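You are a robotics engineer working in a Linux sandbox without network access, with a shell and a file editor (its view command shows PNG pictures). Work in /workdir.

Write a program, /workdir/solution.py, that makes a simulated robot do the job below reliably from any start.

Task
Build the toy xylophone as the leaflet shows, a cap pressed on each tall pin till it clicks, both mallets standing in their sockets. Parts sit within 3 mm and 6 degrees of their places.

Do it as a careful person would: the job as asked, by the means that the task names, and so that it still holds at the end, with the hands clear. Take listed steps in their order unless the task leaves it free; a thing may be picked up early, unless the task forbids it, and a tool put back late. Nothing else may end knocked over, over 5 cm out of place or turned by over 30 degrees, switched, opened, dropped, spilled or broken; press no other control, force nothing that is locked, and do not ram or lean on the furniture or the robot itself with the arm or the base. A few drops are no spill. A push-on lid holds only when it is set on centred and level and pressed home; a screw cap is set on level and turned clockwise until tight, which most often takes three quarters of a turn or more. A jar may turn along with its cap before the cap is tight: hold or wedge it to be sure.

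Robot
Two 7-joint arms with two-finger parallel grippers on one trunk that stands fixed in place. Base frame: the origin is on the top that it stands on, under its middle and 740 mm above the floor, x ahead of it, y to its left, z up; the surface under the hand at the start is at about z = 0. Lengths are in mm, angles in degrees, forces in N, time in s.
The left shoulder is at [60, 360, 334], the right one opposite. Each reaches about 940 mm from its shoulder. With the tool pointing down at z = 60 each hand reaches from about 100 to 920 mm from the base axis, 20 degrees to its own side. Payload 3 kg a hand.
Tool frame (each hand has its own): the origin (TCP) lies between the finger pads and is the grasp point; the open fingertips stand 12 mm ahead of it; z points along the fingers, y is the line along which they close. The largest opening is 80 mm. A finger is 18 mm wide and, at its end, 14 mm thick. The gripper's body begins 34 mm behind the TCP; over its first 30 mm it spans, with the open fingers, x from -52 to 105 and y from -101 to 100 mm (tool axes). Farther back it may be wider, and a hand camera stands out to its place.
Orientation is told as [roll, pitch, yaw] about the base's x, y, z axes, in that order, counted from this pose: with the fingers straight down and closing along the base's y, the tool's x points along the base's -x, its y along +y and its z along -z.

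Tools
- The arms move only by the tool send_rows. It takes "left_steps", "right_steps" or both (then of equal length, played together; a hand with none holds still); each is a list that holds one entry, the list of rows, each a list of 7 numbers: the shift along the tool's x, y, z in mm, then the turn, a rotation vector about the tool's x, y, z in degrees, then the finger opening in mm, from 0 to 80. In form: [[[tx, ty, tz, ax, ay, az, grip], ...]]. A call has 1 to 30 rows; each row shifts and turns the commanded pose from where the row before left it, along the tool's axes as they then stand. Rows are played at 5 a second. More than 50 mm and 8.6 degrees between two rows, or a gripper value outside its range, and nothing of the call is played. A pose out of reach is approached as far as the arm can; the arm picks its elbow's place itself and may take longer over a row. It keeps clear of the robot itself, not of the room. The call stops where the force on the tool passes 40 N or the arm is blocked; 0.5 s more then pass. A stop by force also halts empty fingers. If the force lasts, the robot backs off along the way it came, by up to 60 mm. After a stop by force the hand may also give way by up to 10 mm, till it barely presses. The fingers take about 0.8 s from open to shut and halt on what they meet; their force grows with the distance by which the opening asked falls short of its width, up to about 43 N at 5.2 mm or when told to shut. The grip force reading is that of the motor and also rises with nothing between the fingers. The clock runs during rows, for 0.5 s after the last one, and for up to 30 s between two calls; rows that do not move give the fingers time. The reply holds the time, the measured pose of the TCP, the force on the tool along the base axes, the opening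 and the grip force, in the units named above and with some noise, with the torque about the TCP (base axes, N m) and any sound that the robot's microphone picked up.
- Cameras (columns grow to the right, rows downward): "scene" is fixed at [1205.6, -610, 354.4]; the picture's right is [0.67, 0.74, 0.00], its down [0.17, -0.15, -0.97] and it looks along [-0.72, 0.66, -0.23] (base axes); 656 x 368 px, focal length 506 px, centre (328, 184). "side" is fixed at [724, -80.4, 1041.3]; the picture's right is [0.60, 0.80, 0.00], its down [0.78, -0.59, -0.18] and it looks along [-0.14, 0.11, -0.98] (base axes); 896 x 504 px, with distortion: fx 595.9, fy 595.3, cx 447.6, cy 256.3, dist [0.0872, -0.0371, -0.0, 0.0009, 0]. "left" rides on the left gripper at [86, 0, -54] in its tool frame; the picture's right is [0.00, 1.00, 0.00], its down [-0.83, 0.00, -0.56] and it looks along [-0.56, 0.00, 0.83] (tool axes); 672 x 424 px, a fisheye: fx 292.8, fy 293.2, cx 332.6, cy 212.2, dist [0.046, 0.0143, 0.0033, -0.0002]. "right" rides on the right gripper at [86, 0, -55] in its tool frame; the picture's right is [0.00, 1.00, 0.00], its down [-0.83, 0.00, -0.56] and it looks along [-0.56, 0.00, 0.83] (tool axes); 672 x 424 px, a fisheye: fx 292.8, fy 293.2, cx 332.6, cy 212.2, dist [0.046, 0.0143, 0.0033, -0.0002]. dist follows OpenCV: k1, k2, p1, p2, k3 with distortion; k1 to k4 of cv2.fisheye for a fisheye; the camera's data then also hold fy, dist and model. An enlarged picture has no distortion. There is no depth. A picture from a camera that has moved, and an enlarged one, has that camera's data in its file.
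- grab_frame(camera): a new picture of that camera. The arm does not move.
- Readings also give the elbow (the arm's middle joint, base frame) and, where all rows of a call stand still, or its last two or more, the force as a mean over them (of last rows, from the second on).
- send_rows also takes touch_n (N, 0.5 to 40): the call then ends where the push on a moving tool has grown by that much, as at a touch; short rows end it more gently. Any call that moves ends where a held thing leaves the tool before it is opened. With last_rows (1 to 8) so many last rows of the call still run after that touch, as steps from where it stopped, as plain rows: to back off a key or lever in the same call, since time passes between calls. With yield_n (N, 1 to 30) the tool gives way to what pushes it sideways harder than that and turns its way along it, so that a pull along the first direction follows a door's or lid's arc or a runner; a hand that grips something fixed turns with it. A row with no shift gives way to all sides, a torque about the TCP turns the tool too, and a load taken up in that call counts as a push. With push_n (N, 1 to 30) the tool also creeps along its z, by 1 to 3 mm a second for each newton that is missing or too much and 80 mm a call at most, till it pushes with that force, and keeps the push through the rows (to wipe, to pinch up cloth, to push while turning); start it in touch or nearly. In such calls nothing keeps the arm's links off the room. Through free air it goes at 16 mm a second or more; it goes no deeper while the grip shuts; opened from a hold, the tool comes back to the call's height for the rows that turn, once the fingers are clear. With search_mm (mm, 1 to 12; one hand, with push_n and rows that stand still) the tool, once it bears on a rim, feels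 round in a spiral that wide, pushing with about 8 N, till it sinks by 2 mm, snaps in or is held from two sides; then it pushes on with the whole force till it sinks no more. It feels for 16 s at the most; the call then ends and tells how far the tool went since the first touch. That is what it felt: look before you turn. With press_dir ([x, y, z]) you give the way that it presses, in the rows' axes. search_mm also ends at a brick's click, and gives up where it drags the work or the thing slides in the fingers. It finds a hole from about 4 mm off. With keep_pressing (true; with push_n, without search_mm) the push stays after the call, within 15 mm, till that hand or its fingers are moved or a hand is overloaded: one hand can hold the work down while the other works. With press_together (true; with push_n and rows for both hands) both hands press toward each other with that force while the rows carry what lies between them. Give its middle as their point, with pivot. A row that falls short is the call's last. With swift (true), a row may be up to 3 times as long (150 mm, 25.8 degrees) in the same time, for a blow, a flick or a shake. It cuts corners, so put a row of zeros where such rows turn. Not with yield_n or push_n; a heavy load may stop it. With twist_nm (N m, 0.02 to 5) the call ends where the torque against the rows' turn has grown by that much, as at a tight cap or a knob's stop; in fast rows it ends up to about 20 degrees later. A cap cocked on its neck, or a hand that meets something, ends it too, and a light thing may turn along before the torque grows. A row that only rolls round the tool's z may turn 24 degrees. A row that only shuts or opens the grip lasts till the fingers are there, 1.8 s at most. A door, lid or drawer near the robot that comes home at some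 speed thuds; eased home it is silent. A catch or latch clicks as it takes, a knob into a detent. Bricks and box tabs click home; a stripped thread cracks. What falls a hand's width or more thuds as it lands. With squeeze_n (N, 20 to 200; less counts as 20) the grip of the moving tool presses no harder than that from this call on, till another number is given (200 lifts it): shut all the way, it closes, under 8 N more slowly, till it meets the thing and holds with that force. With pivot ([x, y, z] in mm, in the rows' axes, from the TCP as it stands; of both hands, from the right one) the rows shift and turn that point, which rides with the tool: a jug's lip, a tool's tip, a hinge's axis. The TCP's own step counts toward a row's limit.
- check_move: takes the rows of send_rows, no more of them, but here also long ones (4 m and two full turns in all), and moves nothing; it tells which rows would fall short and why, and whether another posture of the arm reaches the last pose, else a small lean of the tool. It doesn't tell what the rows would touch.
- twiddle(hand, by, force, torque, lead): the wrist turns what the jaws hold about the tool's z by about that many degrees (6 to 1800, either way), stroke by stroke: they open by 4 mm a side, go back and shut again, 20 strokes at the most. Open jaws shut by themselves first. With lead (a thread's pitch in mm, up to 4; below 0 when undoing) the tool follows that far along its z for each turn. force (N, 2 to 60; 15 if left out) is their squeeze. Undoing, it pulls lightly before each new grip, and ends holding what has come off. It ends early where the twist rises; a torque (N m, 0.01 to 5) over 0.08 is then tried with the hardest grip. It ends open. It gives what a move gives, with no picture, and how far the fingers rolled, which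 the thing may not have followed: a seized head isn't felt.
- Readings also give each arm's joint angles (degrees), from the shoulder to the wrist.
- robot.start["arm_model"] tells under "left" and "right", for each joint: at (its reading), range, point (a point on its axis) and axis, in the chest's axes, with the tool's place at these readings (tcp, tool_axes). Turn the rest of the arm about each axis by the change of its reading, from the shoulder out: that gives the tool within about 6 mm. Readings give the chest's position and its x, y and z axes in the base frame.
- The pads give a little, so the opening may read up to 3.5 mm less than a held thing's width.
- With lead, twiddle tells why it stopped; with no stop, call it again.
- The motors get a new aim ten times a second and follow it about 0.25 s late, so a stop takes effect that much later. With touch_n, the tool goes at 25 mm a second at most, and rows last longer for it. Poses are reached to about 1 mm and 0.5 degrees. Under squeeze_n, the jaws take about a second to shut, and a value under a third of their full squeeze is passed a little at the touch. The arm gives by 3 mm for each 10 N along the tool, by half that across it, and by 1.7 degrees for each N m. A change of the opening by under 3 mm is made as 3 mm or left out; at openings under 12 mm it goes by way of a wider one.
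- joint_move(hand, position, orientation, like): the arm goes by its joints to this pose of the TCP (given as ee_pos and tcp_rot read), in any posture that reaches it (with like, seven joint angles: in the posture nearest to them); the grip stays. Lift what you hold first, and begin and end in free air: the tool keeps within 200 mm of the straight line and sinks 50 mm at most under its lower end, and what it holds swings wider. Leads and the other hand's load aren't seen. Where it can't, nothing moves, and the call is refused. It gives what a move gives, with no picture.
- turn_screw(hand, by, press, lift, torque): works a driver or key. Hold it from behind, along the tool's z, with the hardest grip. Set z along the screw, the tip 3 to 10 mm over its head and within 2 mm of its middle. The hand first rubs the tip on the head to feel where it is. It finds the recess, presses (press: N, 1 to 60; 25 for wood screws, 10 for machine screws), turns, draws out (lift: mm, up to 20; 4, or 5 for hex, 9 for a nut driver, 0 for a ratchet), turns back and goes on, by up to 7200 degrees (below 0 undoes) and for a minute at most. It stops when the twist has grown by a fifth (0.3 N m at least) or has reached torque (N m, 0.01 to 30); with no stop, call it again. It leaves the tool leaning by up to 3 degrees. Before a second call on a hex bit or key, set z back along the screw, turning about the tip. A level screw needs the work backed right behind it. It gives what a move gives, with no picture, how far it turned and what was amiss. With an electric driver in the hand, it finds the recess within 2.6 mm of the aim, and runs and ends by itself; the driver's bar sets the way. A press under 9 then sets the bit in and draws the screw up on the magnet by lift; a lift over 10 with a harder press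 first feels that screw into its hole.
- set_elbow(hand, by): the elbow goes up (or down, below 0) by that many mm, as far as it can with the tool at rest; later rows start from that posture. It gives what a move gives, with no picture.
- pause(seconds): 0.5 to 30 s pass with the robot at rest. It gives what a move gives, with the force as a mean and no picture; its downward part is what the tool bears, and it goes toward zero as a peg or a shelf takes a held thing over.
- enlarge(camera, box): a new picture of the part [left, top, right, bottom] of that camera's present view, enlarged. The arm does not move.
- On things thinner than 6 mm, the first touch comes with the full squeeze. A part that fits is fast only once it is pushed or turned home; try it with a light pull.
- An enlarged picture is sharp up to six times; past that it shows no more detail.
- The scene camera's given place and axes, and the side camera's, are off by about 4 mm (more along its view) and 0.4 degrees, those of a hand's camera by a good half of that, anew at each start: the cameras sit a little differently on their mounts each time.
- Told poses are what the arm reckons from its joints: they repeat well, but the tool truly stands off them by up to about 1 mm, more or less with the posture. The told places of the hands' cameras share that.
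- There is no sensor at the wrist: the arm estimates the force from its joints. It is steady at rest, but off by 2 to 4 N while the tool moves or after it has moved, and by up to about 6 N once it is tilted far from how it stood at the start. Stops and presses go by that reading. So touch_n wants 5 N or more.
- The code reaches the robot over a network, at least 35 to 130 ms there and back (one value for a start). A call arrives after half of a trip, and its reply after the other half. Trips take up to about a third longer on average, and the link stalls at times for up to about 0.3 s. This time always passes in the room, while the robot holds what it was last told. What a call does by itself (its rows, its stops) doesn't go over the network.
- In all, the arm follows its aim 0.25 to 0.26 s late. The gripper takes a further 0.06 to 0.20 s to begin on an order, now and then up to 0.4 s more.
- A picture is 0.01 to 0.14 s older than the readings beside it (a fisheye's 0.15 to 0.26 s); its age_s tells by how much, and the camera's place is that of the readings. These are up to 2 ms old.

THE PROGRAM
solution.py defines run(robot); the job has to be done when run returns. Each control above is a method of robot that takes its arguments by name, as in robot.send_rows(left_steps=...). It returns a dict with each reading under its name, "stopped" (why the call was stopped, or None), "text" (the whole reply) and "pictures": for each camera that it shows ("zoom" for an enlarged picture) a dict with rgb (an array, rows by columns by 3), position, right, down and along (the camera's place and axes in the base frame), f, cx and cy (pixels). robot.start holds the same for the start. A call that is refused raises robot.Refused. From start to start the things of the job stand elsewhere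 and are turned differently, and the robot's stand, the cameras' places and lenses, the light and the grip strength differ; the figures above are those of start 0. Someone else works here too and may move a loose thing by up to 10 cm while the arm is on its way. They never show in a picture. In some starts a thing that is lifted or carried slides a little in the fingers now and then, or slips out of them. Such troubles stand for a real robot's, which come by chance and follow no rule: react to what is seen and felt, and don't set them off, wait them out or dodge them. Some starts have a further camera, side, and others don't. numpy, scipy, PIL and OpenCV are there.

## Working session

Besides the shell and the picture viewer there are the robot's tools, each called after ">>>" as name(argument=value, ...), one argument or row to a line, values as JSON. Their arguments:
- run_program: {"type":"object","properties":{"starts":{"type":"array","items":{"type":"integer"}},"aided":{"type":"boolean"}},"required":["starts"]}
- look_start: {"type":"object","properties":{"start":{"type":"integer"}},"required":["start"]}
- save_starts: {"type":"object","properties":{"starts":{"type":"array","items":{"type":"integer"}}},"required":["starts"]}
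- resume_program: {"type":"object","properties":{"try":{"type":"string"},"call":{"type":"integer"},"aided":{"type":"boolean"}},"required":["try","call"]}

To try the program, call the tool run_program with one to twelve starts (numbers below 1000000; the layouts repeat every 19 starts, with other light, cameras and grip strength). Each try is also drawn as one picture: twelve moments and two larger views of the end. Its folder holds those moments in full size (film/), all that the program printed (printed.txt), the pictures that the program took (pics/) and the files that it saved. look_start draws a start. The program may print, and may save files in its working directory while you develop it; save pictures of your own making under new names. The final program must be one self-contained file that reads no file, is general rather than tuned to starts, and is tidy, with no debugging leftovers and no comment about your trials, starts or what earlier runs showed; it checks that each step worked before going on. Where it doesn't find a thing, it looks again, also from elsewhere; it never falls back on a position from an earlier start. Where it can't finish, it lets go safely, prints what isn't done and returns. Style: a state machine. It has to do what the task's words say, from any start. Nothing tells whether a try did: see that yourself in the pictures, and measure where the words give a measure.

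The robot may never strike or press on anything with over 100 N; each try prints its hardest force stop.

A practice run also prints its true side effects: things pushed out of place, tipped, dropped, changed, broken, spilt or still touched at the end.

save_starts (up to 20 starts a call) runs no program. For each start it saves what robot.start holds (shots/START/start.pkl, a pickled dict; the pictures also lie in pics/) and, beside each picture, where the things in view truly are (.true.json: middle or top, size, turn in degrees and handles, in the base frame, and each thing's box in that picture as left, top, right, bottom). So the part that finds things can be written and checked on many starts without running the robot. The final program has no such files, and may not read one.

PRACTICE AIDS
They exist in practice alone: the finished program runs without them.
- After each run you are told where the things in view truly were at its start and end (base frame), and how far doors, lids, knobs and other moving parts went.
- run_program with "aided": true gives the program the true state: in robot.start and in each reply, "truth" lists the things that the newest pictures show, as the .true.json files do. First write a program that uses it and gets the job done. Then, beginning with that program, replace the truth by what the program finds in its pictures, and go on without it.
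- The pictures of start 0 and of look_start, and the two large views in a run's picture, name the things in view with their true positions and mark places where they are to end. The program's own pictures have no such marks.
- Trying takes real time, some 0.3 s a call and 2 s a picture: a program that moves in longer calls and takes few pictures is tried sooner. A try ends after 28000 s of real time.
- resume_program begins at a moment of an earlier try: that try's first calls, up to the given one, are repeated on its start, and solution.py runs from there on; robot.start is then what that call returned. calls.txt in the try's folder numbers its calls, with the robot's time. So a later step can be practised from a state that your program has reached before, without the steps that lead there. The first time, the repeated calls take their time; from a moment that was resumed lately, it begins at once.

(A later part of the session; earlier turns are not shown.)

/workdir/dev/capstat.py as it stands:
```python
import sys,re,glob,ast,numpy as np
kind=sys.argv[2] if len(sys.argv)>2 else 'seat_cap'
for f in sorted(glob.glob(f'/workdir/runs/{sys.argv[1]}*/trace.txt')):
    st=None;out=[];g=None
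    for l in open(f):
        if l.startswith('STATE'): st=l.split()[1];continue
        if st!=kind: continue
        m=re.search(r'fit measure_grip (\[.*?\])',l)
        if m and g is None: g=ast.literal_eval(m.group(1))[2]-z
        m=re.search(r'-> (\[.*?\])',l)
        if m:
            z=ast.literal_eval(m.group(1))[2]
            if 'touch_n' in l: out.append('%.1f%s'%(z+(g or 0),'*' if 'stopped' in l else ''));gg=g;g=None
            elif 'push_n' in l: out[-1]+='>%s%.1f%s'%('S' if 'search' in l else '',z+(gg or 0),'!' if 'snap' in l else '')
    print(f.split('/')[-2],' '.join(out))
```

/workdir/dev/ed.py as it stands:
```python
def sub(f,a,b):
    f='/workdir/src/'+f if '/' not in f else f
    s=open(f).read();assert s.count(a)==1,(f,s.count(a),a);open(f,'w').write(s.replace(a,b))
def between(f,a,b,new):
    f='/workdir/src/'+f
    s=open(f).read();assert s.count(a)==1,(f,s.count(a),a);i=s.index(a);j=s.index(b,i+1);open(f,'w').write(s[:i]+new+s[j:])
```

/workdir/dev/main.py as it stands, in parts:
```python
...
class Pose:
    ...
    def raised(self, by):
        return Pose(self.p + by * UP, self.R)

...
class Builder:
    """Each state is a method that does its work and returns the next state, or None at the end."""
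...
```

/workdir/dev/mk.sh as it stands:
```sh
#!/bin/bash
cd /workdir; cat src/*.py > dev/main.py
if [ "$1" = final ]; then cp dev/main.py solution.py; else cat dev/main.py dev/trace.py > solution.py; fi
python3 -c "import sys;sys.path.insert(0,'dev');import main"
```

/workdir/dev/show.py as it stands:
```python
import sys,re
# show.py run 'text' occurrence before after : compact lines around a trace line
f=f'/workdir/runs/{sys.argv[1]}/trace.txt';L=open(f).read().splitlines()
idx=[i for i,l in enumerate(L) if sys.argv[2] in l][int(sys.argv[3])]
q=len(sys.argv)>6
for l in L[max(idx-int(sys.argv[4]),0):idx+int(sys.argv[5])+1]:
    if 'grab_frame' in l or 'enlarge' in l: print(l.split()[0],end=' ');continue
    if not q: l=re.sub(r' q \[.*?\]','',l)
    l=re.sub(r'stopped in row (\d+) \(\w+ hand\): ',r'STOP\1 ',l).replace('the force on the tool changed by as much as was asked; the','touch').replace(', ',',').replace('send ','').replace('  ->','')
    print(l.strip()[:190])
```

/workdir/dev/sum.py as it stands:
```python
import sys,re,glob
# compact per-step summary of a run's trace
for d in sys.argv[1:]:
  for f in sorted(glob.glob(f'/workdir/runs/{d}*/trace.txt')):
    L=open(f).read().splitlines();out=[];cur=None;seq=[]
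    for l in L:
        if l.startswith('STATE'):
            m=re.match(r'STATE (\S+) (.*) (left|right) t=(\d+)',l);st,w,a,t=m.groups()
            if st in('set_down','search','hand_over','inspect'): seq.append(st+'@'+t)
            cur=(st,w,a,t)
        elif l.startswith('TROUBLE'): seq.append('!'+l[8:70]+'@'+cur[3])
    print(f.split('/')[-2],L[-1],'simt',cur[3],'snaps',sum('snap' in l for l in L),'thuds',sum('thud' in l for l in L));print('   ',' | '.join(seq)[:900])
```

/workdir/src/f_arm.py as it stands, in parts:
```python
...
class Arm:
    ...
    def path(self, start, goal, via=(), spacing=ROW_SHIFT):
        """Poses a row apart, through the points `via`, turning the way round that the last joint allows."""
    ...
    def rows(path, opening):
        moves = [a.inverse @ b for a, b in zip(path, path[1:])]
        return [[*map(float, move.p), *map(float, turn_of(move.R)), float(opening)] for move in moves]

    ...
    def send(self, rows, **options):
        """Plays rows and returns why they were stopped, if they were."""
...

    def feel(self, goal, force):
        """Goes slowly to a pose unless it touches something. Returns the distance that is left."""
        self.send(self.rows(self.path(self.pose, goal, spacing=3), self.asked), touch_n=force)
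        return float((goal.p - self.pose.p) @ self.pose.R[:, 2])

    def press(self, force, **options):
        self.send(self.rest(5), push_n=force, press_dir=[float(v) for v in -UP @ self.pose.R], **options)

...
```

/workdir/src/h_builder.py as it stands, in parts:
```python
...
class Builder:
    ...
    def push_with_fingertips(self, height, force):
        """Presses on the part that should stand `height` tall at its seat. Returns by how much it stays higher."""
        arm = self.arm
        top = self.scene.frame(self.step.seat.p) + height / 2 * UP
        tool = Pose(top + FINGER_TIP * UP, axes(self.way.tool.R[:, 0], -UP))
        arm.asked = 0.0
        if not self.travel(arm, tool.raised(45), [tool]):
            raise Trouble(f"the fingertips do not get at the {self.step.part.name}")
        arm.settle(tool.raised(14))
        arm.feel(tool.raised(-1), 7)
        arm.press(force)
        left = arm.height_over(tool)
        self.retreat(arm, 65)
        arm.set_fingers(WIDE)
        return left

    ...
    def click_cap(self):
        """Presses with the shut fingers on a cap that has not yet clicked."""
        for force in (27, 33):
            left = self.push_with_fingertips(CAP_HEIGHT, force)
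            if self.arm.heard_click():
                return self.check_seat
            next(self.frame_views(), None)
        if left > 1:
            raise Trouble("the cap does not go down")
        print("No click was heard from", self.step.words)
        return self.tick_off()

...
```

```bash
cd /workdir && python3 dev/sum.py 020 && python3 dev/capstat.py 020 && python3 dev/show.py 020_start8 'TROUBLE' 0 22 8
```

```text
020_start11 END real 1047 cpu 64 done 18 troubles 0 simt 726 snaps 8 thuds 0
    hand_over@626 | hand_over@684 | inspect@723
020_start16 END real 1233 cpu 67 done 18 troubles 1 simt 856 snaps 8 thuds 0
    !the green bar is not between the fingers@186 | hand_over@732 | hand_over@809 | inspect@852
020_start18 END real 1240 cpu 73 done 18 troubles 1 simt 841 snaps 8 thuds 0
    !the mallet is not where it was@669 | hand_over@687 | set_down@763 | hand_over@798 | inspect@841
020_start2 END real 1153 cpu 78 done 18 troubles 0 simt 812 snaps 8 thuds 0
    set_down@579 | hand_over@704 | hand_over@764 | inspect@806
020_start3 END real 1356 cpu 76 done 18 troubles 1 simt 927 snaps 8 thuds 0
    set_down@234 | !the purple bar is no longer in the right hand@315 | hand_over@781 | set_down@848 | hand_over@884 | inspect@923
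020_start8 END real 1323 cpu 74 done 18 troubles 1 simt 936 snaps 8 thuds 0
    !stopped in row 2 (left hand): the force on the tool passed its@728 | hand_over@769 | set_down@841 | hand_over@888 | inspect@934
020_start11 58.1*>57.9 57.9>56.8! 66.8*>S58.2>57.9 63.7*>57.3>56.5! 58.0*>56.5! 57.7>56.6! 57.1>55.9! 57.9>56.7!
020_start16 57.8*>56.2! 57.5*>56.0! 57.9*>56.4! 57.6*>56.1! 58.2>56.7! 58.2*>57.7 62.7*>56.7>56.7 57.7>56.9
020_start18 62.7*>56.9>55.9! 63.2*>56.8>55.9! 65.7*>S58.5>56.5 57.8*>57.5 66.6*>S57.9>56.6! 58.0>56.7! 63.2*>57.4>56.5! 57.9*>57.4
020_start2 64.3*>S57.3>56.1! 57.8>56.4! 63.6*>56.4! 57.9*>56.7! 65.0*>S56.7! 58.1*>56.7! 57.5>57.1 57.4>56.4!
020_start3 57.3*>56.4! 63.7*>57.4>57.3 57.7>57.6 57.5*>56.2! 58.1*>56.8! 57.9*>57.5 57.8>57.5 57.8>57.5
020_start8 56.8>55.6! 57.5>56.3! 57.8*>57.3 66.2*>S57.3>56.2! 64.5*>S57.3>57.0 58.4>58.0 63.7*>S57.1>56.0! 57.2*>56.7
#669 l 2 [384.3,11.3,68.3] [-0.4,-0.1,-57.6] w 14.6 F [1.8,-1.7,1.5]
#670 l 2 [384.5,11.7,68.0] [0.0,-0.1,-57.2] w 14.6 F [0.6,-1.1,-0.3]
#671 l 5 {'touch_n': 8} -> [383.9,12.7,57.2] [0.1,-0.1,-57.2] w 14.6 F [1.6,-1.5,-0.3] STOP5 touch commanded pose now li
#672 l 5 {'push_n': 18} -> [384.1,12.2,56.7] [0.1,-0.1,-57.2] w 14.4 F [-2.6,3.3,16.5]
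#673 l 2 [384.1,12.2,56.9] [0.0,-0.1,-57.2] w 24.4 F [-0.4,-1.3,0.1]
#674 l 3 [384.2,12.4,65.0] [0.0,-0.1,-57.2] w 24.4 F [0.2,0.0,-0.4]
#675 l 3 [383.7,12.1,109.8] [0.0,0.0,-57.2] w 24.4 F [-0.1,-0.3,-0.4]
STATE check_seat a cap on the pink bar's tall pin left t=728 cpu=60
#676 fit track_frame [500.0,-52.6,0.0] y137.6 t0.0 d [-0.21,-0.4,0.0] [0.0,0.0,-0.0] n705 s0.85 f0.92 b0.80
fit offsets [384.1,12.8,49.6] y137.6 t0.0 d [0.12,0.51,0.58] [0.0,0.0,0.0] n36 s1.00 f0.61 b1.00
STATE click_cap a cap on the pink bar's tall pin left t=728 cpu=61
#678 l 2 [385.0,13.2,113.7] [0.0,-0.1,-57.7] w 0.0 F [0.4,-2.2,-1.4]
#679 l 4 [384.5,13.3,86.6] [0.0,0.1,-57.2] w 0.0 F [2.0,-0.4,-0.4]
#680 l 2 [384.6,13.3,83.8] [0.0,0.1,-57.2] w 0.0 F [1.9,-0.9,0.6]
#681 l 2 [384.3,12.2,82.9] [0.0,0.1,-57.2] w 0.0 F [1.1,-0.9,0.0]
#682 l 2 [384.6,13.6,82.2] [0.0,-0.4,-57.6] w 0.0 F [0.5,-1.3,-0.5]
#683 l 2 [384.6,13.7,82.2] [0.0,-0.4,-57.6] w 0.0 F [0.6,-1.4,-0.4]
#684 l 2 [384.7,12.7,82.4] [0.0,0.3,-57.1] w 0.0 F [2.3,-1.0,0.7]
#685 l 5 {'touch_n': 7} -> [384.8,12.4,69.6] [0.0,0.3,-57.1] w 0.0 F [1.1,-1.7,-0.3] STOP5 touch commanded pose now li
#686 l 5 {'push_n': 27} -> [384.8,12.4,68.2] [0.1,0.3,-57.1] w 0.0 F [-4.0,6.7,25.9]  ['heard: snap']
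#687 l 3 [385.0,11.7,68.3] [0.0,0.4,-57.1] w 0.0 F [1.3,-2.6,0.6] STOP2 the force on the tool passed its limit at 51 N (the readings are from after the
TROUBLE STOP2 the force on the tool passed its limit at 51 N (the readings are from after the stop); the commanded pose is now the measured one
STATE recover a cap on the pink bar's tall pin left t=739 cpu=61
#688 l 3 [384.9,12.4,83.1] [0.0,0.4,-57.1] w 0.0 F [1.1,-0.7,-0.1]
#689 l 2 [385.5,12.1,94.7] [0.0,0.4,-57.1] w 0.0 F [1.5,0.4,-0.2]
STATE check_seat a cap on the pink bar's tall pin left t=742 cpu=61
#690 fit track_frame [501.2,-53.1,0.0] y137.7 t0.0 d [-1.25,-0.39,0.0] [0.0,0.0,0.1] n675 s0.71 f0.92 b0.74
fit offsets [385.0,12.5,48.9] y137.7 t0.0 d [0.52,0.36,-0.07] [0.0,0.0,0.0] n39 s0.95 f0.69 b0.93
STATE choose a cap on the pink bar's tall pin left t=742 cpu=61
```

```bash
cd /workdir && python3 dev/show.py 020_start3 'TROUBLE' 0 22 50
```

```text
fit offsets [520.5,-38.5,35.1] y85.8 t1.0 d [0.15,-0.12,-2.95] [0.1,4.9,0.1] n149 s1.00 f1.00 b1.00
STATE choose the blue bar on its pins right t=310 cpu=31
#368 r 11 [255.6,245.0,100.0] [0.0,-0.2,44.9] w 50.1 F [0.6,-1.7,1.3]
way right cost 5.9 [256.0,245.4,15.0] y-135.2 t0.0 open 30.0 grip [0.0,0.0,10.0] y180.0 t0.0
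STATE aim the purple bar on its pins right t=314 cpu=31
#369 #371 r 2 [256.7,245.9,99.8] [0.0,-0.1,45.0] w 50.1 F [0.2,-0.8,1.6]
way right cost 3.3 [256.6,246.1,15.0] y-135.1 t0.0 open 30.0 grip [0.0,0.0,10.0] y180.0 t0.0
STATE grasp the purple bar on its pins right t=315 cpu=32
#372 r 4 [255.8,246.2,43.3] [0.0,0.0,45.0] w 30.3 F [0.2,-1.3,2.4]
#373 fit grasp [257.6,243.9,5.0] y45.0 t0.0 d [-0.82,-0.24,0.0] [0.0,0.0,0.0] n175 s1.00 f0.89 b1.00
#374 r 2 [256.8,244.8,32.4] [0.0,0.0,44.9] w 30.3 F [0.0,0.5,2.7]
#375 r 2 [256.5,246.0,31.0] [0.0,0.0,45.0] w 30.3 F [1.7,0.0,1.8]
#376 r 2 [255.3,244.9,28.7] [0.0,0.0,45.0] w 30.3 F [2.3,0.9,1.3]
#377 r 2 [256.5,245.8,29.0] [0.0,0.0,45.0] w 30.3 F [1.3,0.1,1.3]
#378 r 2 [256.5,245.8,29.0] [0.0,0.0,45.0] w 30.3 F [1.2,0.1,1.3]
#379 r 2 [256.5,244.8,28.8] [0.0,0.0,45.0] w 30.3 F [1.3,0.7,1.2]
#380 r 5 {'touch_n': 7} -> [255.7,244.7,15.0] [0.0,0.0,45.0] w 30.3 F [1.3,0.0,2.8]
#381 r 2 [255.7,244.7,15.0] [0.0,0.0,45.0] w 22.2 F [1.3,0.0,2.9]
#382 r 3 [255.5,245.8,30.6] [0.0,0.0,45.0] w 22.2 F [-0.3,-1.0,1.1]
#383 r 3 [255.9,245.5,85.2] [0.0,0.0,45.0] w 0.0 F [0.7,-0.9,0.8] STOP3 the held thing left the tool; the commanded pose is now the measured one
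TROUBLE the purple bar is no longer in the right hand
STATE recover the purple bar on its pins right t=328 cpu=32
#384 r 2 [256.0,245.4,85.3] [0.0,0.0,45.0] w 49.5 F [0.7,-0.9,0.8]
#385 STATE choose the purple bar on its pins right t=329 cpu=32
#387 r 2 [251.9,252.5,99.9] [-0.1,0.1,42.2] w 49.5 F [2.2,-0.6,-0.8]
way right cost 0.4 [252.3,251.9,15.0] y-137.7 t0.0 open 35.0 grip [0.0,0.0,10.0] y180.0 t0.0
STATE aim the purple bar on its pins right t=331 cpu=33
#388 #390 r 2 [252.0,251.4,99.7] [-0.1,0.1,42.2] w 49.5 F [2.5,-0.3,-0.7]
way right cost 0.4 [251.8,251.7,15.0] y-137.6 t0.0 open 35.0 grip [0.0,0.0,10.0] y180.0 t0.0
STATE grasp the purple bar on its pins right t=333 cpu=34
#391 r 4 [251.7,251.2,42.7] [0.2,-0.2,42.7] w 35.4 F [-1.0,-0.9,1.8]
#392 fit grasp [252.5,252.1,5.0] y42.4 t0.0 d [0.81,-0.17,0.0] [0.0,0.0,-0.0] n175 s1.00 f0.90 b1.00
#393 r 2 [252.8,252.7,33.9] [-0.1,0.1,42.2] w 35.4 F [-0.5,-0.4,1.7]
#394 r 2 [252.9,251.4,30.4] [-0.1,0.1,42.7] w 35.4 F [-1.3,-0.1,1.8]
#395 r 2 [252.5,252.5,28.9] [0.3,-0.2,42.2] w 35.4 F [-0.4,-0.5,1.8]
#396 r 5 {'touch_n': 7} -> [252.6,251.4,14.4] [-0.1,0.2,42.2] w 35.4 F [-0.2,0.5,1.3]
#397 r 2 [252.6,251.5,14.7] [-0.1,0.1,42.2] w 22.2 F [-0.5,-0.1,3.1]
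#398 r 3 [252.3,251.4,30.3] [-0.1,0.1,42.2] w 22.2 F [-0.8,0.7,-1.5]
#399 r 3 [252.1,251.5,84.8] [-0.1,0.2,42.2] w 22.2 F [1.4,-0.3,0.8]
STATE deliver the purple bar on its pins right t=342 cpu=34
#400 fit find_in_hand [252.1,252.3,74.8] y42.2 t0.2 d [0.2,0.56,-0.25] [-0.0,-0.3,-0.1] n133 s1.00 f1.00 b1.00
STATE seat_bar the purple bar on its pins right t=342 cpu=34
#402 r 12 [559.1,-41.6,79.2] [1.8,0.4,85.5] w 22.2 F [1.4,-1.6,-1.5]
#403 fit find_in_hand [558.1,-41.0,69.4] y85.6 t1.8 d [0.08,0.19,0.17] [-0.0,0.2,0.0] n134 s0.99 f1.00 b0.98
#404 fit track_frame [464.7,-34.2,0.0] y-4.3 t0.0 d [-0.32,0.36,0.0] [0.0,0.0,0.1] n890 s0.92 f0.89 b0.86
#405 r 2 [557.8,-41.4,71.8] [1.7,-0.2,86.0] w 22.2 F [2.3,-1.3,0.6]
#406 r 2 [557.5,-42.3,69.8] [2.3,0.3,85.5] w 22.2 F [1.6,-0.4,2.0]
#407 r 2 [558.4,-41.1,68.1] [1.8,0.3,85.5] w 22.2 F [1.2,-1.5,2.1]
#408 r 2 [558.0,-41.7,68.9] [1.8,0.3,85.5] w 22.2 F [1.5,-1.3,1.4]
#409 r 6 {'touch_n': 8} -> [558.2,-42.4,51.7] [2.1,0.0,85.9] w 22.2 F [0.6,-1.2,1.3]
#410 r 2 [558.2,-42.4,51.8] [2.1,0.0,85.9] w 31.2 F [0.6,-1.5,1.2]
#411 r 3 [557.9,-42.5,67.3] [2.1,0.0,85.9] w 31.2 F [0.8,-0.1,0.2]
#412 r 3 [557.7,-42.4,112.0] [2.1,0.0,85.9] w 31.2 F [0.3,-0.2,2.1]
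STATE check_seat the purple bar on its pins right t=355 cpu=34
#413 fit track_frame [465.0,-34.4,0.0] y-4.3 t0.0 d [0.32,-0.23,0.0] [0.0,0.0,-0.0] n1235 s0.89 f0.90 b0.81
fit offsets [557.4,-40.4,35.8] y85.5 t2.4 d [1.06,-0.05,0.76] [0.0,2.4,-0.2] n143 s0.99 f1.00 b1.00
fit offsets [557.3,-40.6,36.4] y85.5 t2.8 d [0.84,-0.05,-2.64] [0.0,2.8,-0.2] n143 s1.00 f1.00 b1.00
fit offsets [557.3,-40.7,36.6] y85.5 t3.2 d [0.83,-0.05,-1.3] [0.1,-0.8,-0.2] n143 s1.00 f1.00 b1.00
fit offsets [557.4,-40.1,37.0] y85.4 t1.1 d [1.24,-0.08,-1.08] [-0.1,2.9,-0.2] n143 s0.94 f0.88 b0.88
STATE level_bar the purple bar on its pins right t=355 cpu=34
#415 r 2 [557.3,-41.1,97.6] [0.1,0.1,85.4] w 0.0 F [0.4,-0.1,1.3]
#416 r 4 [557.5,-41.4,69.4] [0.1,0.1,85.9] w 0.0 F [1.6,1.2,1.5]
#417 r 2 [557.3,-41.7,68.0] [0.1,-0.4,85.4] w 0.0 F [1.6,1.6,1.2]
#418 r 2 [557.3,-41.0,65.7] [0.1,0.1,85.9] w 0.0 F [1.4,0.6,1.5]
```

```bash
cd /workdir && sed -n '683,692p' runs/020_start8/calls.txt | cut -c1-220; grep -h -A2 "push_n': \(27\|33\)" runs/020_*/trace.txt | cut -c1-150 | sed 's/q \[.*\]  *\(\[.heard\)/\1/' | head -60; cat dev/x5.py | head -30
```

```text
683 734.1 s send_rows
684 735.1 s send_rows
685 736.9 s send_rows
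686 738.5 s send_rows
687 739.4 s send_rows
688 740.5 s send_rows
689 741.5 s send_rows
690 741.5 s grab_frame
691 742.5 s check_move
692 746.8 s send_rows
  #329 send r 5 {'push_n': 27} -> [398.3, -182.3, 68.2] [0.1, 0.4, 99.9] w 0.0 F [-6.1, -5.4, 27.4] ['heard: snap']
  #330 send r 3  -> [397.7, -182.7, 75.4] [0.2, 0.3, 99.8] w 0.0 F [1.3, 0.7, -0.5] q [3, 8, 21, 158, -13, 14, -62]  
  #331 send r 3  -> [397.1, -182.4, 125.7] [0.2, 0.3, 99.8] w 0.0 F [0.2, -0.3, 0.0] q [2, -3, 27, 160, 3, 24, -74]  
--
  #413 send r 5 {'push_n': 27} -> [471.4, -173.5, 68.1] [0.3, 0.3, 69.7] w 0.0 F [-7.5, -4.3, 26.0] ['heard: snap']
  #414 send r 3  -> [471.3, -173.5, 73.4] [0.3, 0.2, 69.7] w 0.0 F [1.0, -1.0, -0.5] q [14, 15, 9, 146, -7, 19, -40]  
  #415 send r 3  -> [471.3, -173.6, 123.6] [0.3, 0.2, 69.7] w 0.0 F [1.1, -1.0, -0.1] q [12, 7, 12, 147, -3, 27, -43]  
--
  #549 send r 5 {'push_n': 27} -> [415.9, -36.2, 68.3] [0.3, 0.1, 88.0] w 0.0 F [-6.3, -7.7, 26.2] ['heard: snap']
  #550 send r 3  -> [415.0, -36.8, 73.2] [0.4, 0.1, 88.0] w 0.0 F [0.1, 0.5, 2.7] q [37, 18, 5, 140, -3, 22, -43]  
  #551 send r 3  -> [415.0, -36.5, 123.8] [0.3, 0.0, 87.9] w 0.0 F [1.0, 1.0, 0.3] q [36, 10, 6, 141, -2, 29, -44]  
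--
  #593 send r 5 {'push_n': 27} -> [391.7, -7.8, 68.2] [0.0, -0.2, 87.4] w 0.0 F [-4.7, -6.2, 25.6] ['heard: snap']
  #594 send r 3  -> [391.5, -8.1, 73.9] [0.0, -0.2, 87.4] w 0.0 F [0.4, -1.0, 0.5] q [38, 18, 7, 140, -6, 21, -36]  
  #595 send r 3  -> [391.4, -8.5, 124.0] [0.0, -0.2, 87.4] w 0.0 F [2.1, 3.0, 1.3] q [37, 11, 9, 141, -3, 28, -38]  
--
  #640 send r 5 {'push_n': 27} -> [367.2, 20.3, 68.2] [0.1, -0.2, 87.2] w 0.0 F [-6.4, -7.5, 28.0] ['heard: snap']
  #641 send r 3  -> [367.5, 20.3, 73.1] [0.1, -0.3, 87.2] w 0.0 F [0.9, 0.4, 1.8] q [39, 20, 11, 139, -9, 22, -30]  
  #642 send r 3  -> [367.5, 19.8, 124.1] [0.1, -0.3, 87.2] w 0.0 F [-0.7, 2.4, 1.1] q [36, 12, 14, 140, -5, 29, -33]  
--
  #420 send r 5 {'push_n': 27} -> [571.4, -71.1, 68.1] [0.2, -0.3, 6.6] w 0.0 F [-9.9, -3.3, 25.9] ['heard: snap']
  #421 send r 3  -> [571.0, -72.2, 71.9] [0.1, -0.2, 6.7] w 0.0 F [0.2, 0.0, 0.4] q [43, 31, -13, 119, 13, 31, 14]  
  #422 send r 3  -> [571.3, -71.8, 122.1] [0.1, -0.2, 6.7] w 0.0 F [-0.7, 0.7, 1.1] q [44, 25, -14, 119, 10, 37, 16]  
--
  #463 send r 5 {'push_n': 27} -> [535.1, -75.7, 68.4] [0.4, 0.0, 6.7] w 0.0 F [-9.4, -5.1, 26.0] ['heard: snap']
  #464 send r 3  -> [534.9, -75.7, 72.8] [0.4, 0.0, 6.7] w 0.0 F [0.4, 0.7, 0.5] q [43, 27, -11, 126, 11, 28, 16]  
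  #465 send r 3  -> [534.7, -75.3, 122.8] [0.4, -0.1, 6.6] w 0.0 F [-0.6, 0.2, 1.1] q [44, 20, -13, 127, 8, 34, 18]  
--
  #605 send r 5 {'push_n': 27} -> [388.6, -84.2, 68.1] [0.1, -0.2, 21.9] w 0.0 F [-6.5, -4.5, 27.2] ['heard: snap']
  #606 send r 3  -> [387.9, -85.2, 72.8] [0.0, -0.1, 21.9] w 0.0 F [-0.6, -0.1, 0.9] q [40, 13, 0, 151, 0, 17, 18]  
  #607 send r 3  -> [388.1, -84.6, 123.4] [0.1, -0.1, 21.9] w 0.0 F [-0.7, -0.3, 2.0] q [40, 4, 0, 151, 0, 25, 18]  
--
  #549 send r 5 {'push_n': 27} -> [507.0, -111.1, 68.1] [0.3, 0.2, 26.4] w 0.0 F [-9.1, -5.6, 28.4] ['heard: snap']
  #550 send r 3  -> [506.8, -112.3, 72.1] [0.3, 0.2, 26.4] w 0.0 F [-0.3, -0.2, 0.4] q [34, 22, -4, 134, 4, 24, -1]  
  #551 send r 3  -> [507.1, -111.8, 122.7] [0.3, 0.2, 26.4] w 0.0 F [1.1, -1.8, 1.1] q [34, 14, -5, 135, 3, 31, 0]  
--
  #547 send r 5 {'push_n': 27} -> [375.7, 11.2, 68.3] [-0.1, 0.0, 115.6] w 0.0 F [-8.2, -9.0, 27.8] ['heard: snap']
  #548 send r 3  -> [375.6, 11.0, 73.4] [-0.1, 0.0, 115.6] w 0.0 F [-0.6, -0.6, 1.3] q [48, 19, 2, 140, -2, 22, -65]  
  #549 send r 3  -> [375.6, 11.1, 123.7] [-0.1, 0.0, 115.5] w 0.0 F [0.7, 1.4, -0.8] q [47, 11, 3, 140, -1, 29, -65]  
--
  #588 send r 5 {'push_n': 27} -> [413.3, 6.1, 68.2] [0.2, -0.1, 115.6] w 0.0 F [-5.8, -8.0, 26.3] ['heard: snap']
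  #589 send r 3  -> [413.4, 5.3, 72.4] [0.3, -0.1, 115.6] w 0.0 F [0.4, 1.1, -1.1] q [41, 21, 4, 135, -3, 24, -67]  
  #590 send r 3  -> [412.9, 5.9, 123.1] [0.2, -0.1, 115.6] w 0.0 F [-0.6, 1.2, 0.6] q [40, 14, 5, 136, -2, 30, -68]  
--
  #697 send r 5 {'push_n': 27} -> [522.6, -6.4, 68.3] [-0.3, 0.0, 40.6] w 0.0 F [-9.1, -5.6, 26.5] ['heard: snap']
  #698 send r 3  -> [522.0, -6.5, 71.5] [-0.3, 0.1, 40.6] w 0.0 F [-0.5, 1.0, -1.3] q [42, 30, -4, 120, 4, 31, -6]  
  #699 send r 3  -> [522.4, -7.3, 122.1] [-0.3, 0.0, 40.6] w 0.0 F [0.0, -0.9, -1.0] q [42, 23, -5, 121, 3, 36, -5]  
--
  #741 send r 5 {'push_n': 27} -> [560.0, -10.8, 68.3] [0.0, 0.2, 25.9] w 0.0 F [-5.9, -9.1, 27.2] ['heard: snap']
  #742 send r 3  -> [559.3, -10.6, 71.1] [0.1, 0.3, 25.9] w 0.0 F [1.5, -1.4, -0.4] q [40, 33, -5, 113, 5, 34, 6]  
  #743 send r 3  -> [559.6, -11.3, 121.4] [0.1, 0.3, 25.9] w 0.0 F [0.2, -0.9, -1.1] q [40, 27, -6, 114, 4, 39, 6]  
--
  #790 send l 5 {'push_n': 27} -> [597.8, -16.5, 68.4] [0.0, -0.2, -64.3] w 0.0 F [-9.2, 5.3, 26.8] ['heard: snap']
  #791 send l 3  -> [596.8, -16.2, 70.2] [-0.1, -0.1, -64.3] w 0.0 F [0.0, -0.5, 2.4] q [30, 40, 6, 102, -5, 39, -26]  
  #792 send l 3  -> [597.6, -16.0, 120.2] [0.3, 0.1, -64.3] w 0.0 F [-0.8, -1.2, 0.4] q [30, 34, 6, 103, -5, 43, -26]  
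--
  #486 send r 5 {'push_n': 27} -> [515.0, -115.7, 68.1] [-0.2, -0.1, 2.5] w 0.0 F [-8.9, -4.4, 26.5] ['heard: snap']
  #487 send r 3  -> [514.6, -116.7, 72.1] [-0.2, 0.0, 2.5] w 0.0 F [0.2, -1.7, 0.0] q [23, 22, 5, 134, -5, 24, 29]  
  #488 send r 3  -> [514.3, -116.5, 122.2] [-0.2, 0.0, 2.5] w 0.0 F [0.9, -0.2, -0.9] q [22, 15, 6, 134, -4, 31, 28]  
--
def run(robot):
    b=Builder(robot);L,R=b.arms
    for a in b.arms: a.move(a.pose.raised(400-a.pose.p[2]))
    def code(arm,tool):
        p=arm.path(arm.pose,tool.raised(85))+arm.path(tool.raised(85),tool)[1:]
        p=[p[i] for i in np.unique(np.linspace(0,len(p)-1,12).round().astype(int))]
        t=robot.check_move(**{arm.name+'_steps':[arm.rows(p,30)]})['text']
        if 'fall short' not in t: return '+'
        c='b' if "robot's body" in t else 'o' if 'other arm' in t else 's' if 'itself' in t else 'r'
        return c if 'no clear posture' in t else c.upper()
    L.move(L.park);R.move(pointing_down(400,0,400,60));R.move(pointing_down(230,150,220,60));print(R.elbow,L.elbow)
    for x,y,h in((70,192,52),(60,215,45),(28,146,46)):
        P=Mallet().lying(x,y,h)
        print(x,y,'stick',' | '.join(' '.join(''.join(code(R,P@tool_over(a,-7.5,yaw,pt)) for pt in(-30,-15,0,15,30)) for a in(28,65,120)) for yaw in(0,180)))
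        for roll in(0,-12,12):
            print(x,y,'ball roll',roll,' | '.join(' '.join(''.join(code(R,P@tool_over(0,-11+abs(roll)/2.5,flip+yaw,pt).nudged(rx=roll)) for pt in(-30,-15,0,15,30)) for yaw in(-30,0,30)) for flip in(0,180)))
```

```bash
cd /workdir && cat > dev/x6.py <<'EOF'


def run(robot):
    b=Builder(robot);L,R=b.arms
    def show(tag,r): print(tag,r['t'],r['left_ee_pos'],r['left_force'],r['left_joint angles'],r['stopped'],[l for l in r['text'].splitlines() if l.startswith('heard')])
    z=[0.0]*7
    r=robot.send_rows(left_steps=[[z]*5],push_n=27,press_dir=[0,0,1.0]);show('push',r);print(r['text'][:900])
    for i in range(3): show('pause',robot.pause(seconds=0.5))
    for i in range(6): show('up',robot.send_rows(left_steps=[[[0,0,-2.5,0,0,0,0]]]))
    show('touch',robot.send_rows(left_steps=[[[0,0,2,0,0,0,0]]*6],touch_n=7))
    for n in range(2):
        r=robot.send_rows(left_steps=[[[0,0,1.2,0,0,0,0]]*16],touch_n=25);show('touch25',r);print(r['text'][:500])
        show('pause',robot.pause(seconds=0.5))
    r=robot.send_rows(left_steps=[[z]*5],push_n=27,press_dir=[0,0,1.0]);show('push',r)
    show('up',robot.send_rows(left_steps=[[[0,0,-7.5,0,0,0,0]]*2+[z]]))
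EOF
cat dev/main.py dev/x6.py > solution.py
```

```text
(no output)
```

>>> resume_program(
  try="020_start8",
  call=685,
)

```text
start 8: the program ran to its end; ended at 758 s after 17 calls; force stops 1, the hardest at 48 N; side effects: none; picture: runs/021_start8/film.png
truly, at the start (base frame, mm): xylophone frame middle [499.0, -52.0, 26.0], turned 138.0 degrees; red xylophone bar middle [149.0, 134.0, 5.0], turned -45.0 degrees; orange xylophone bar middle [177.0, 106.0, 5.0], turned -45.0 degrees; yellow xylophone bar middle [214.0, 88.0, 5.0], turned -46.0 degrees; green xylophone bar middle [233.0, 37.0, 5.0], turned -41.0 degrees; teal xylophone bar middle [313.0, 313.0, 5.0], turned 48.0 degrees; blue xylophone bar middle [230.0, 272.0, 5.0], turned -45.0 degrees; purple xylophone bar middle [258.0, 244.0, 5.0], turned -45.0 degrees; pink xylophone bar middle [292.0, 208.0, 5.0], turned -46.0 degrees; xylophone mallet middle [121.0, 163.0, 10.0], turned -45.0 degrees; xylophone mallet middle [69.0, 189.0, 10.0], turned -44.0 degrees; pin cap middle [409.0, 126.0, 8.0], turned 29.0 degrees; pin cap middle [410.0, 188.0, 8.0], turned 137.0 degrees; pin cap middle [339.0, 110.0, 8.0], turned 84.0 degrees; pin cap middle [444.0, 160.0, 8.0], turned -159.0 degrees; pin cap middle [378.0, 210.0, 8.0], turned 145.0 degrees
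truly, at the end (base frame, mm): xylophone frame middle [499.0, -52.0, 26.0], turned 138.0 degrees; red xylophone bar middle [594.0, -140.0, 35.0], turned -43.0 degrees; orange xylophone bar middle [568.0, -115.0, 35.0], turned -42.0 degrees; yellow xylophone bar middle [540.0, -90.0, 35.0], turned -43.0 degrees; green xylophone bar middle [513.0, -65.0, 35.0], turned -42.0 degrees; teal xylophone bar middle [486.0, -40.0, 35.0], turned -42.0 degrees; blue xylophone bar middle [458.0, -14.0, 35.0], turned -42.0 degrees; purple xylophone bar middle [431.0, 10.0, 35.0], turned -42.0 degrees; pink xylophone bar middle [403.0, 35.0, 35.0], turned -42.0 degrees; xylophone mallet middle [121.0, 163.0, 10.0], turned -45.0 degrees; xylophone mallet middle [69.0, 189.0, 10.0], turned -44.0 degrees; pin cap middle [567.0, -170.0, 49.0], turned 4.0 degrees; pin cap middle [515.0, -117.0, 49.0], turned 113.0 degrees; pin cap middle [437.0, -39.0, 49.0], turned 71.0 degrees; pin cap middle [541.0, -144.0, 49.0], turned 145.0 degrees; pin cap middle [410.0, -12.0, 49.0], turned 131.0 degrees
.9, 70.3] [-1.2, 0.5, 0.9] [29.3, 19.1, 15.5, 140.9, -13.9, 21.7, -0.1] None []
up 744.0 [384.8, 12.0, 72.8] [1.6, -0.1, -1.1] [29.2, 18.7, 15.7, 140.9, -13.6, 22.0, -0.3] None []
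up 744.7 [385.2, 11.8, 75.0] [0.8, -2.1, 0.2] [29.0, 18.3, 15.9, 141.0, -13.4, 22.3, -0.5] None []
up 745.4 [385.5, 12.0, 77.9] [0.0, -0.8, -0.5] [28.8, 17.9, 16.2, 141.1, -13.1, 22.6, -0.7] None []
up 746.2 [385.6, 12.0, 80.6] [1.5, 0.2, 0.8] [28.7, 17.4, 16.4, 141.1, -12.8, 22.9, -0.9] None []
touch 747.9 [385.6, 11.8, 68.3] [0.3, 0.2, 2.7] [29.4, 19.4, 15.3, 140.7, -14.2, 21.5, 0.1] None []
touch25 750.3 [385.9, 11.4, 68.2] [0.8, -2.5, 1.1] [29.4, 19.5, 15.4, 140.6, -14.2, 21.6, 0.1] stopped in row 9 (left hand): the force on the tool changed by as much as was asked; the commanded pose now lies on the row's line, as far along as the tool got []
t: 750.3
left_ee_pos: [385.9, 11.4, 68.2]
left_tcp_rot: [0.0, 0.4, -57.1]
left_force: [0.8, -2.5, 1.1]
left_ft_torque: [0.17, 0.28, 0.17]
left_grip_width: 0.0
left_grasp_force: 0.0
left_joint angles: [29.4, 19.5, 15.4, 140.6, -14.2, 21.6, 0.1]
left_elbow: [206.8, 252.2, 604.8]
right_ee_pos: [379.8, -620.3, 448.9]
right_tcp_rot: [0.2, 0.1, -29.8]
right_force: [0.1, -1.0, 0.0]
right_ft_torque: [0.13, 0.25, -0.04]
right_grip_width: 24.0
right_grasp_force: 0.0
right_joint angles: [-16.3, -28.3, -18.
pause 751.4 [386.0, 11.4, 68.2] [1.1, -2.6, 1.1] [29.4, 19.5, 15.4, 140.6, -14.2, 21.5, 0.1] None []
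touch25 753.8 [386.0, 11.4, 68.4] [1.2, -1.3, 0.6] [29.4, 19.5, 15.4, 140.5, -14.2, 21.6, 0.1] stopped in row 10 (left hand): the force on the tool changed by as much as was asked; the commanded pose now lies on the row's line, as far along as the tool got []
t: 753.8
left_ee_pos: [386.0, 11.4, 68.4]
left_tcp_rot: [0.0, 0.4, -57.1]
left_force: [1.2, -1.3, 0.6]
left_ft_torque: [-0.02, 0.12, 0.28]
left_grip_width: 0.0
left_grasp_force: 0.0
left_joint angles: [29.4, 19.5, 15.4, 140.5, -14.2, 21.6, 0.1]
left_elbow: [207.1, 252.0, 605.1]
right_ee_pos: [379.8, -620.3, 448.9]
right_tcp_rot: [0.2, 0.1, -29.8]
right_force: [0.1, -0.7, 0.1]
right_ft_torque: [0.11, 0.24, -0.02]
right_grip_width: 24.0
right_grasp_force: 0.0
right_joint angles: [-16.3, -28.3, -18
pause 754.9 [386.0, 11.4, 68.4] [1.2, -1.3, 1.0] [29.4, 19.5, 15.4, 140.6, -14.3, 21.5, 0.1] None []
push 756.4 [386.1, 11.4, 68.2] [-3.9, 2.8, 25.9] [29.4, 19.6, 15.3, 140.6, -14.4, 21.3, 0.3] None []
up 757.6 [385.2, 11.9, 72.6] [1.0, -0.7, 0.4] [29.0, 18.7, 15.9, 140.9, -13.8, 22.0, -0.2] None []
```

```bash
cd /workdir && grep -v "^right\|^left\|^chest" runs/021_start8/printed.txt | head -12 | cut -c1-330
```

```text
push 738.5 [384.8, 12.5, 68.2] [-3.9, 6.3, 28.1] [29.6, 19.4, 15.1, 140.9, -14.4, 21.2, 0.3] None ['heard: snap']
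t: 738.5
heard: snap
pause 739.5 [384.8, 12.5, 68.2] [-3.8, 6.1, 27.9] [29.6, 19.4, 15.1, 140.9, -14.4, 21.2, 0.3] None []
pause 740.6 [384.8, 12.4, 68.2] [-3.8, 6.2, 27.8] [29.6, 19.4, 15.1, 140.9, -14.4, 21.2, 0.3] None []
pause 741.6 [384.8, 12.4, 68.2] [-3.9, 6.1, 27.8] [29.6, 19.4, 15.1, 140.9, -14.4, 21.2, 0.3] None []
up 742.5 [385.0, 12.0, 68.4] [-0.2, -1.4, 2.5] [29.5, 19.4, 15.3, 140.8, -14.1, 21.5, 0.1] stopped in row 1 (left hand): the force on the tool passed its limit at 48 N (the readings are from after the stop); the commanded pose is now the measured one []
up 743.2 [385.0, 11.9, 70.3] [-1.2, 0.5, 0.9] [29.3, 19.1, 15.5, 140.9, -13.9, 21.7, -0.1] None []
up 744.0 [384.8, 12.0, 72.8] [1.6, -0.1, -1.1] [29.2, 18.7, 15.7, 140.9, -13.6, 22.0, -0.3] None []
up 744.7 [385.2, 11.8, 75.0] [0.8, -2.1, 0.2] [29.0, 18.3, 15.9, 141.0, -13.4, 22.3, -0.5] None []
up 745.4 [385.5, 12.0, 77.9] [0.0, -0.8, -0.5] [28.8, 17.9, 16.2, 141.1, -13.1, 22.6, -0.7] None []
up 746.2 [385.6, 12.0, 80.6] [1.5, 0.2, 0.8] [28.7, 17.4, 16.4, 141.1, -12.8, 22.9, -0.9] None []
```

```bash
cd /workdir/dev && cat > e.py <<'EOF'
from ed import *
sub('f_arm.py','''    def feel(self, goal, force):
        """Goes slowly to a pose unless it touches something. Returns the distance that is left."""
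        self.send(self.rows(self.path(self.pose, goal, spacing=3), self.asked), touch_n=force)''','''    def feel(self, goal, force, spacing=3.0):
        """Goes slowly to a pose unless it meets this force, and then eases off. Returns the distance that is left."""
        self.send(self.rows(self.path(self.pose, goal, spacing=spacing), self.asked), touch_n=force)''')
sub('h_builder.py','''        arm.press(force)
        left =''','''        arm.feel(arm.pose.raised(-24), force, 1.2)
        left =''')
sub('h_builder.py','for force in (27, 33):','for force in (25, 31):')
EOF
python3 e.py && ./mk.sh && ls ../runs/020_start3 && ls ../runs/020_start3/film | head -3 && du -sh ../runs && df -h /workdir | tail -1; cat slips.py
```

```text
calls.txt
film
film.png
pics
printed.txt
solution.py
trace.txt
00_0s.png
01_43s.png
02_80s.png
2.2G	../runs
/dev/vda        252G  3.8G   78G   5% /
import sys,re,glob,ast,numpy as np
for d in sys.argv[1:]:
  for f in sorted(glob.glob(f'/workdir/runs/{d}*/trace.txt')):
    L=open(f).read().splitlines();out=[];i=0
    while i<len(L):
        l=L[i]
        if l.startswith('STATE'): st=l[6:]
        if 'fit measure_grip' in l:
            j=i
            while 'fit measure_grip' in L[j]: j+=1
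            m=re.search(r' d (\[.*?\]) (\[.*?\]) n\d+ s(\S+)',l);d=np.array(ast.literal_eval(m.group(1)));r=np.array(ast.literal_eval(m.group(2)))
            if abs(d).max()>1.8 or abs(r).max()>2.5 or float(m.group(3))<.65: out.append('%s %s %s %s s%s'%(L[i-1].split()[0],st[:24],d.round(1).tolist(),r.round(0).tolist(),m.group(3)))
            i=j;continue
        i+=1
    print(f.split('/')[-2]);[print('   ',o) for o in out[:8]]
```

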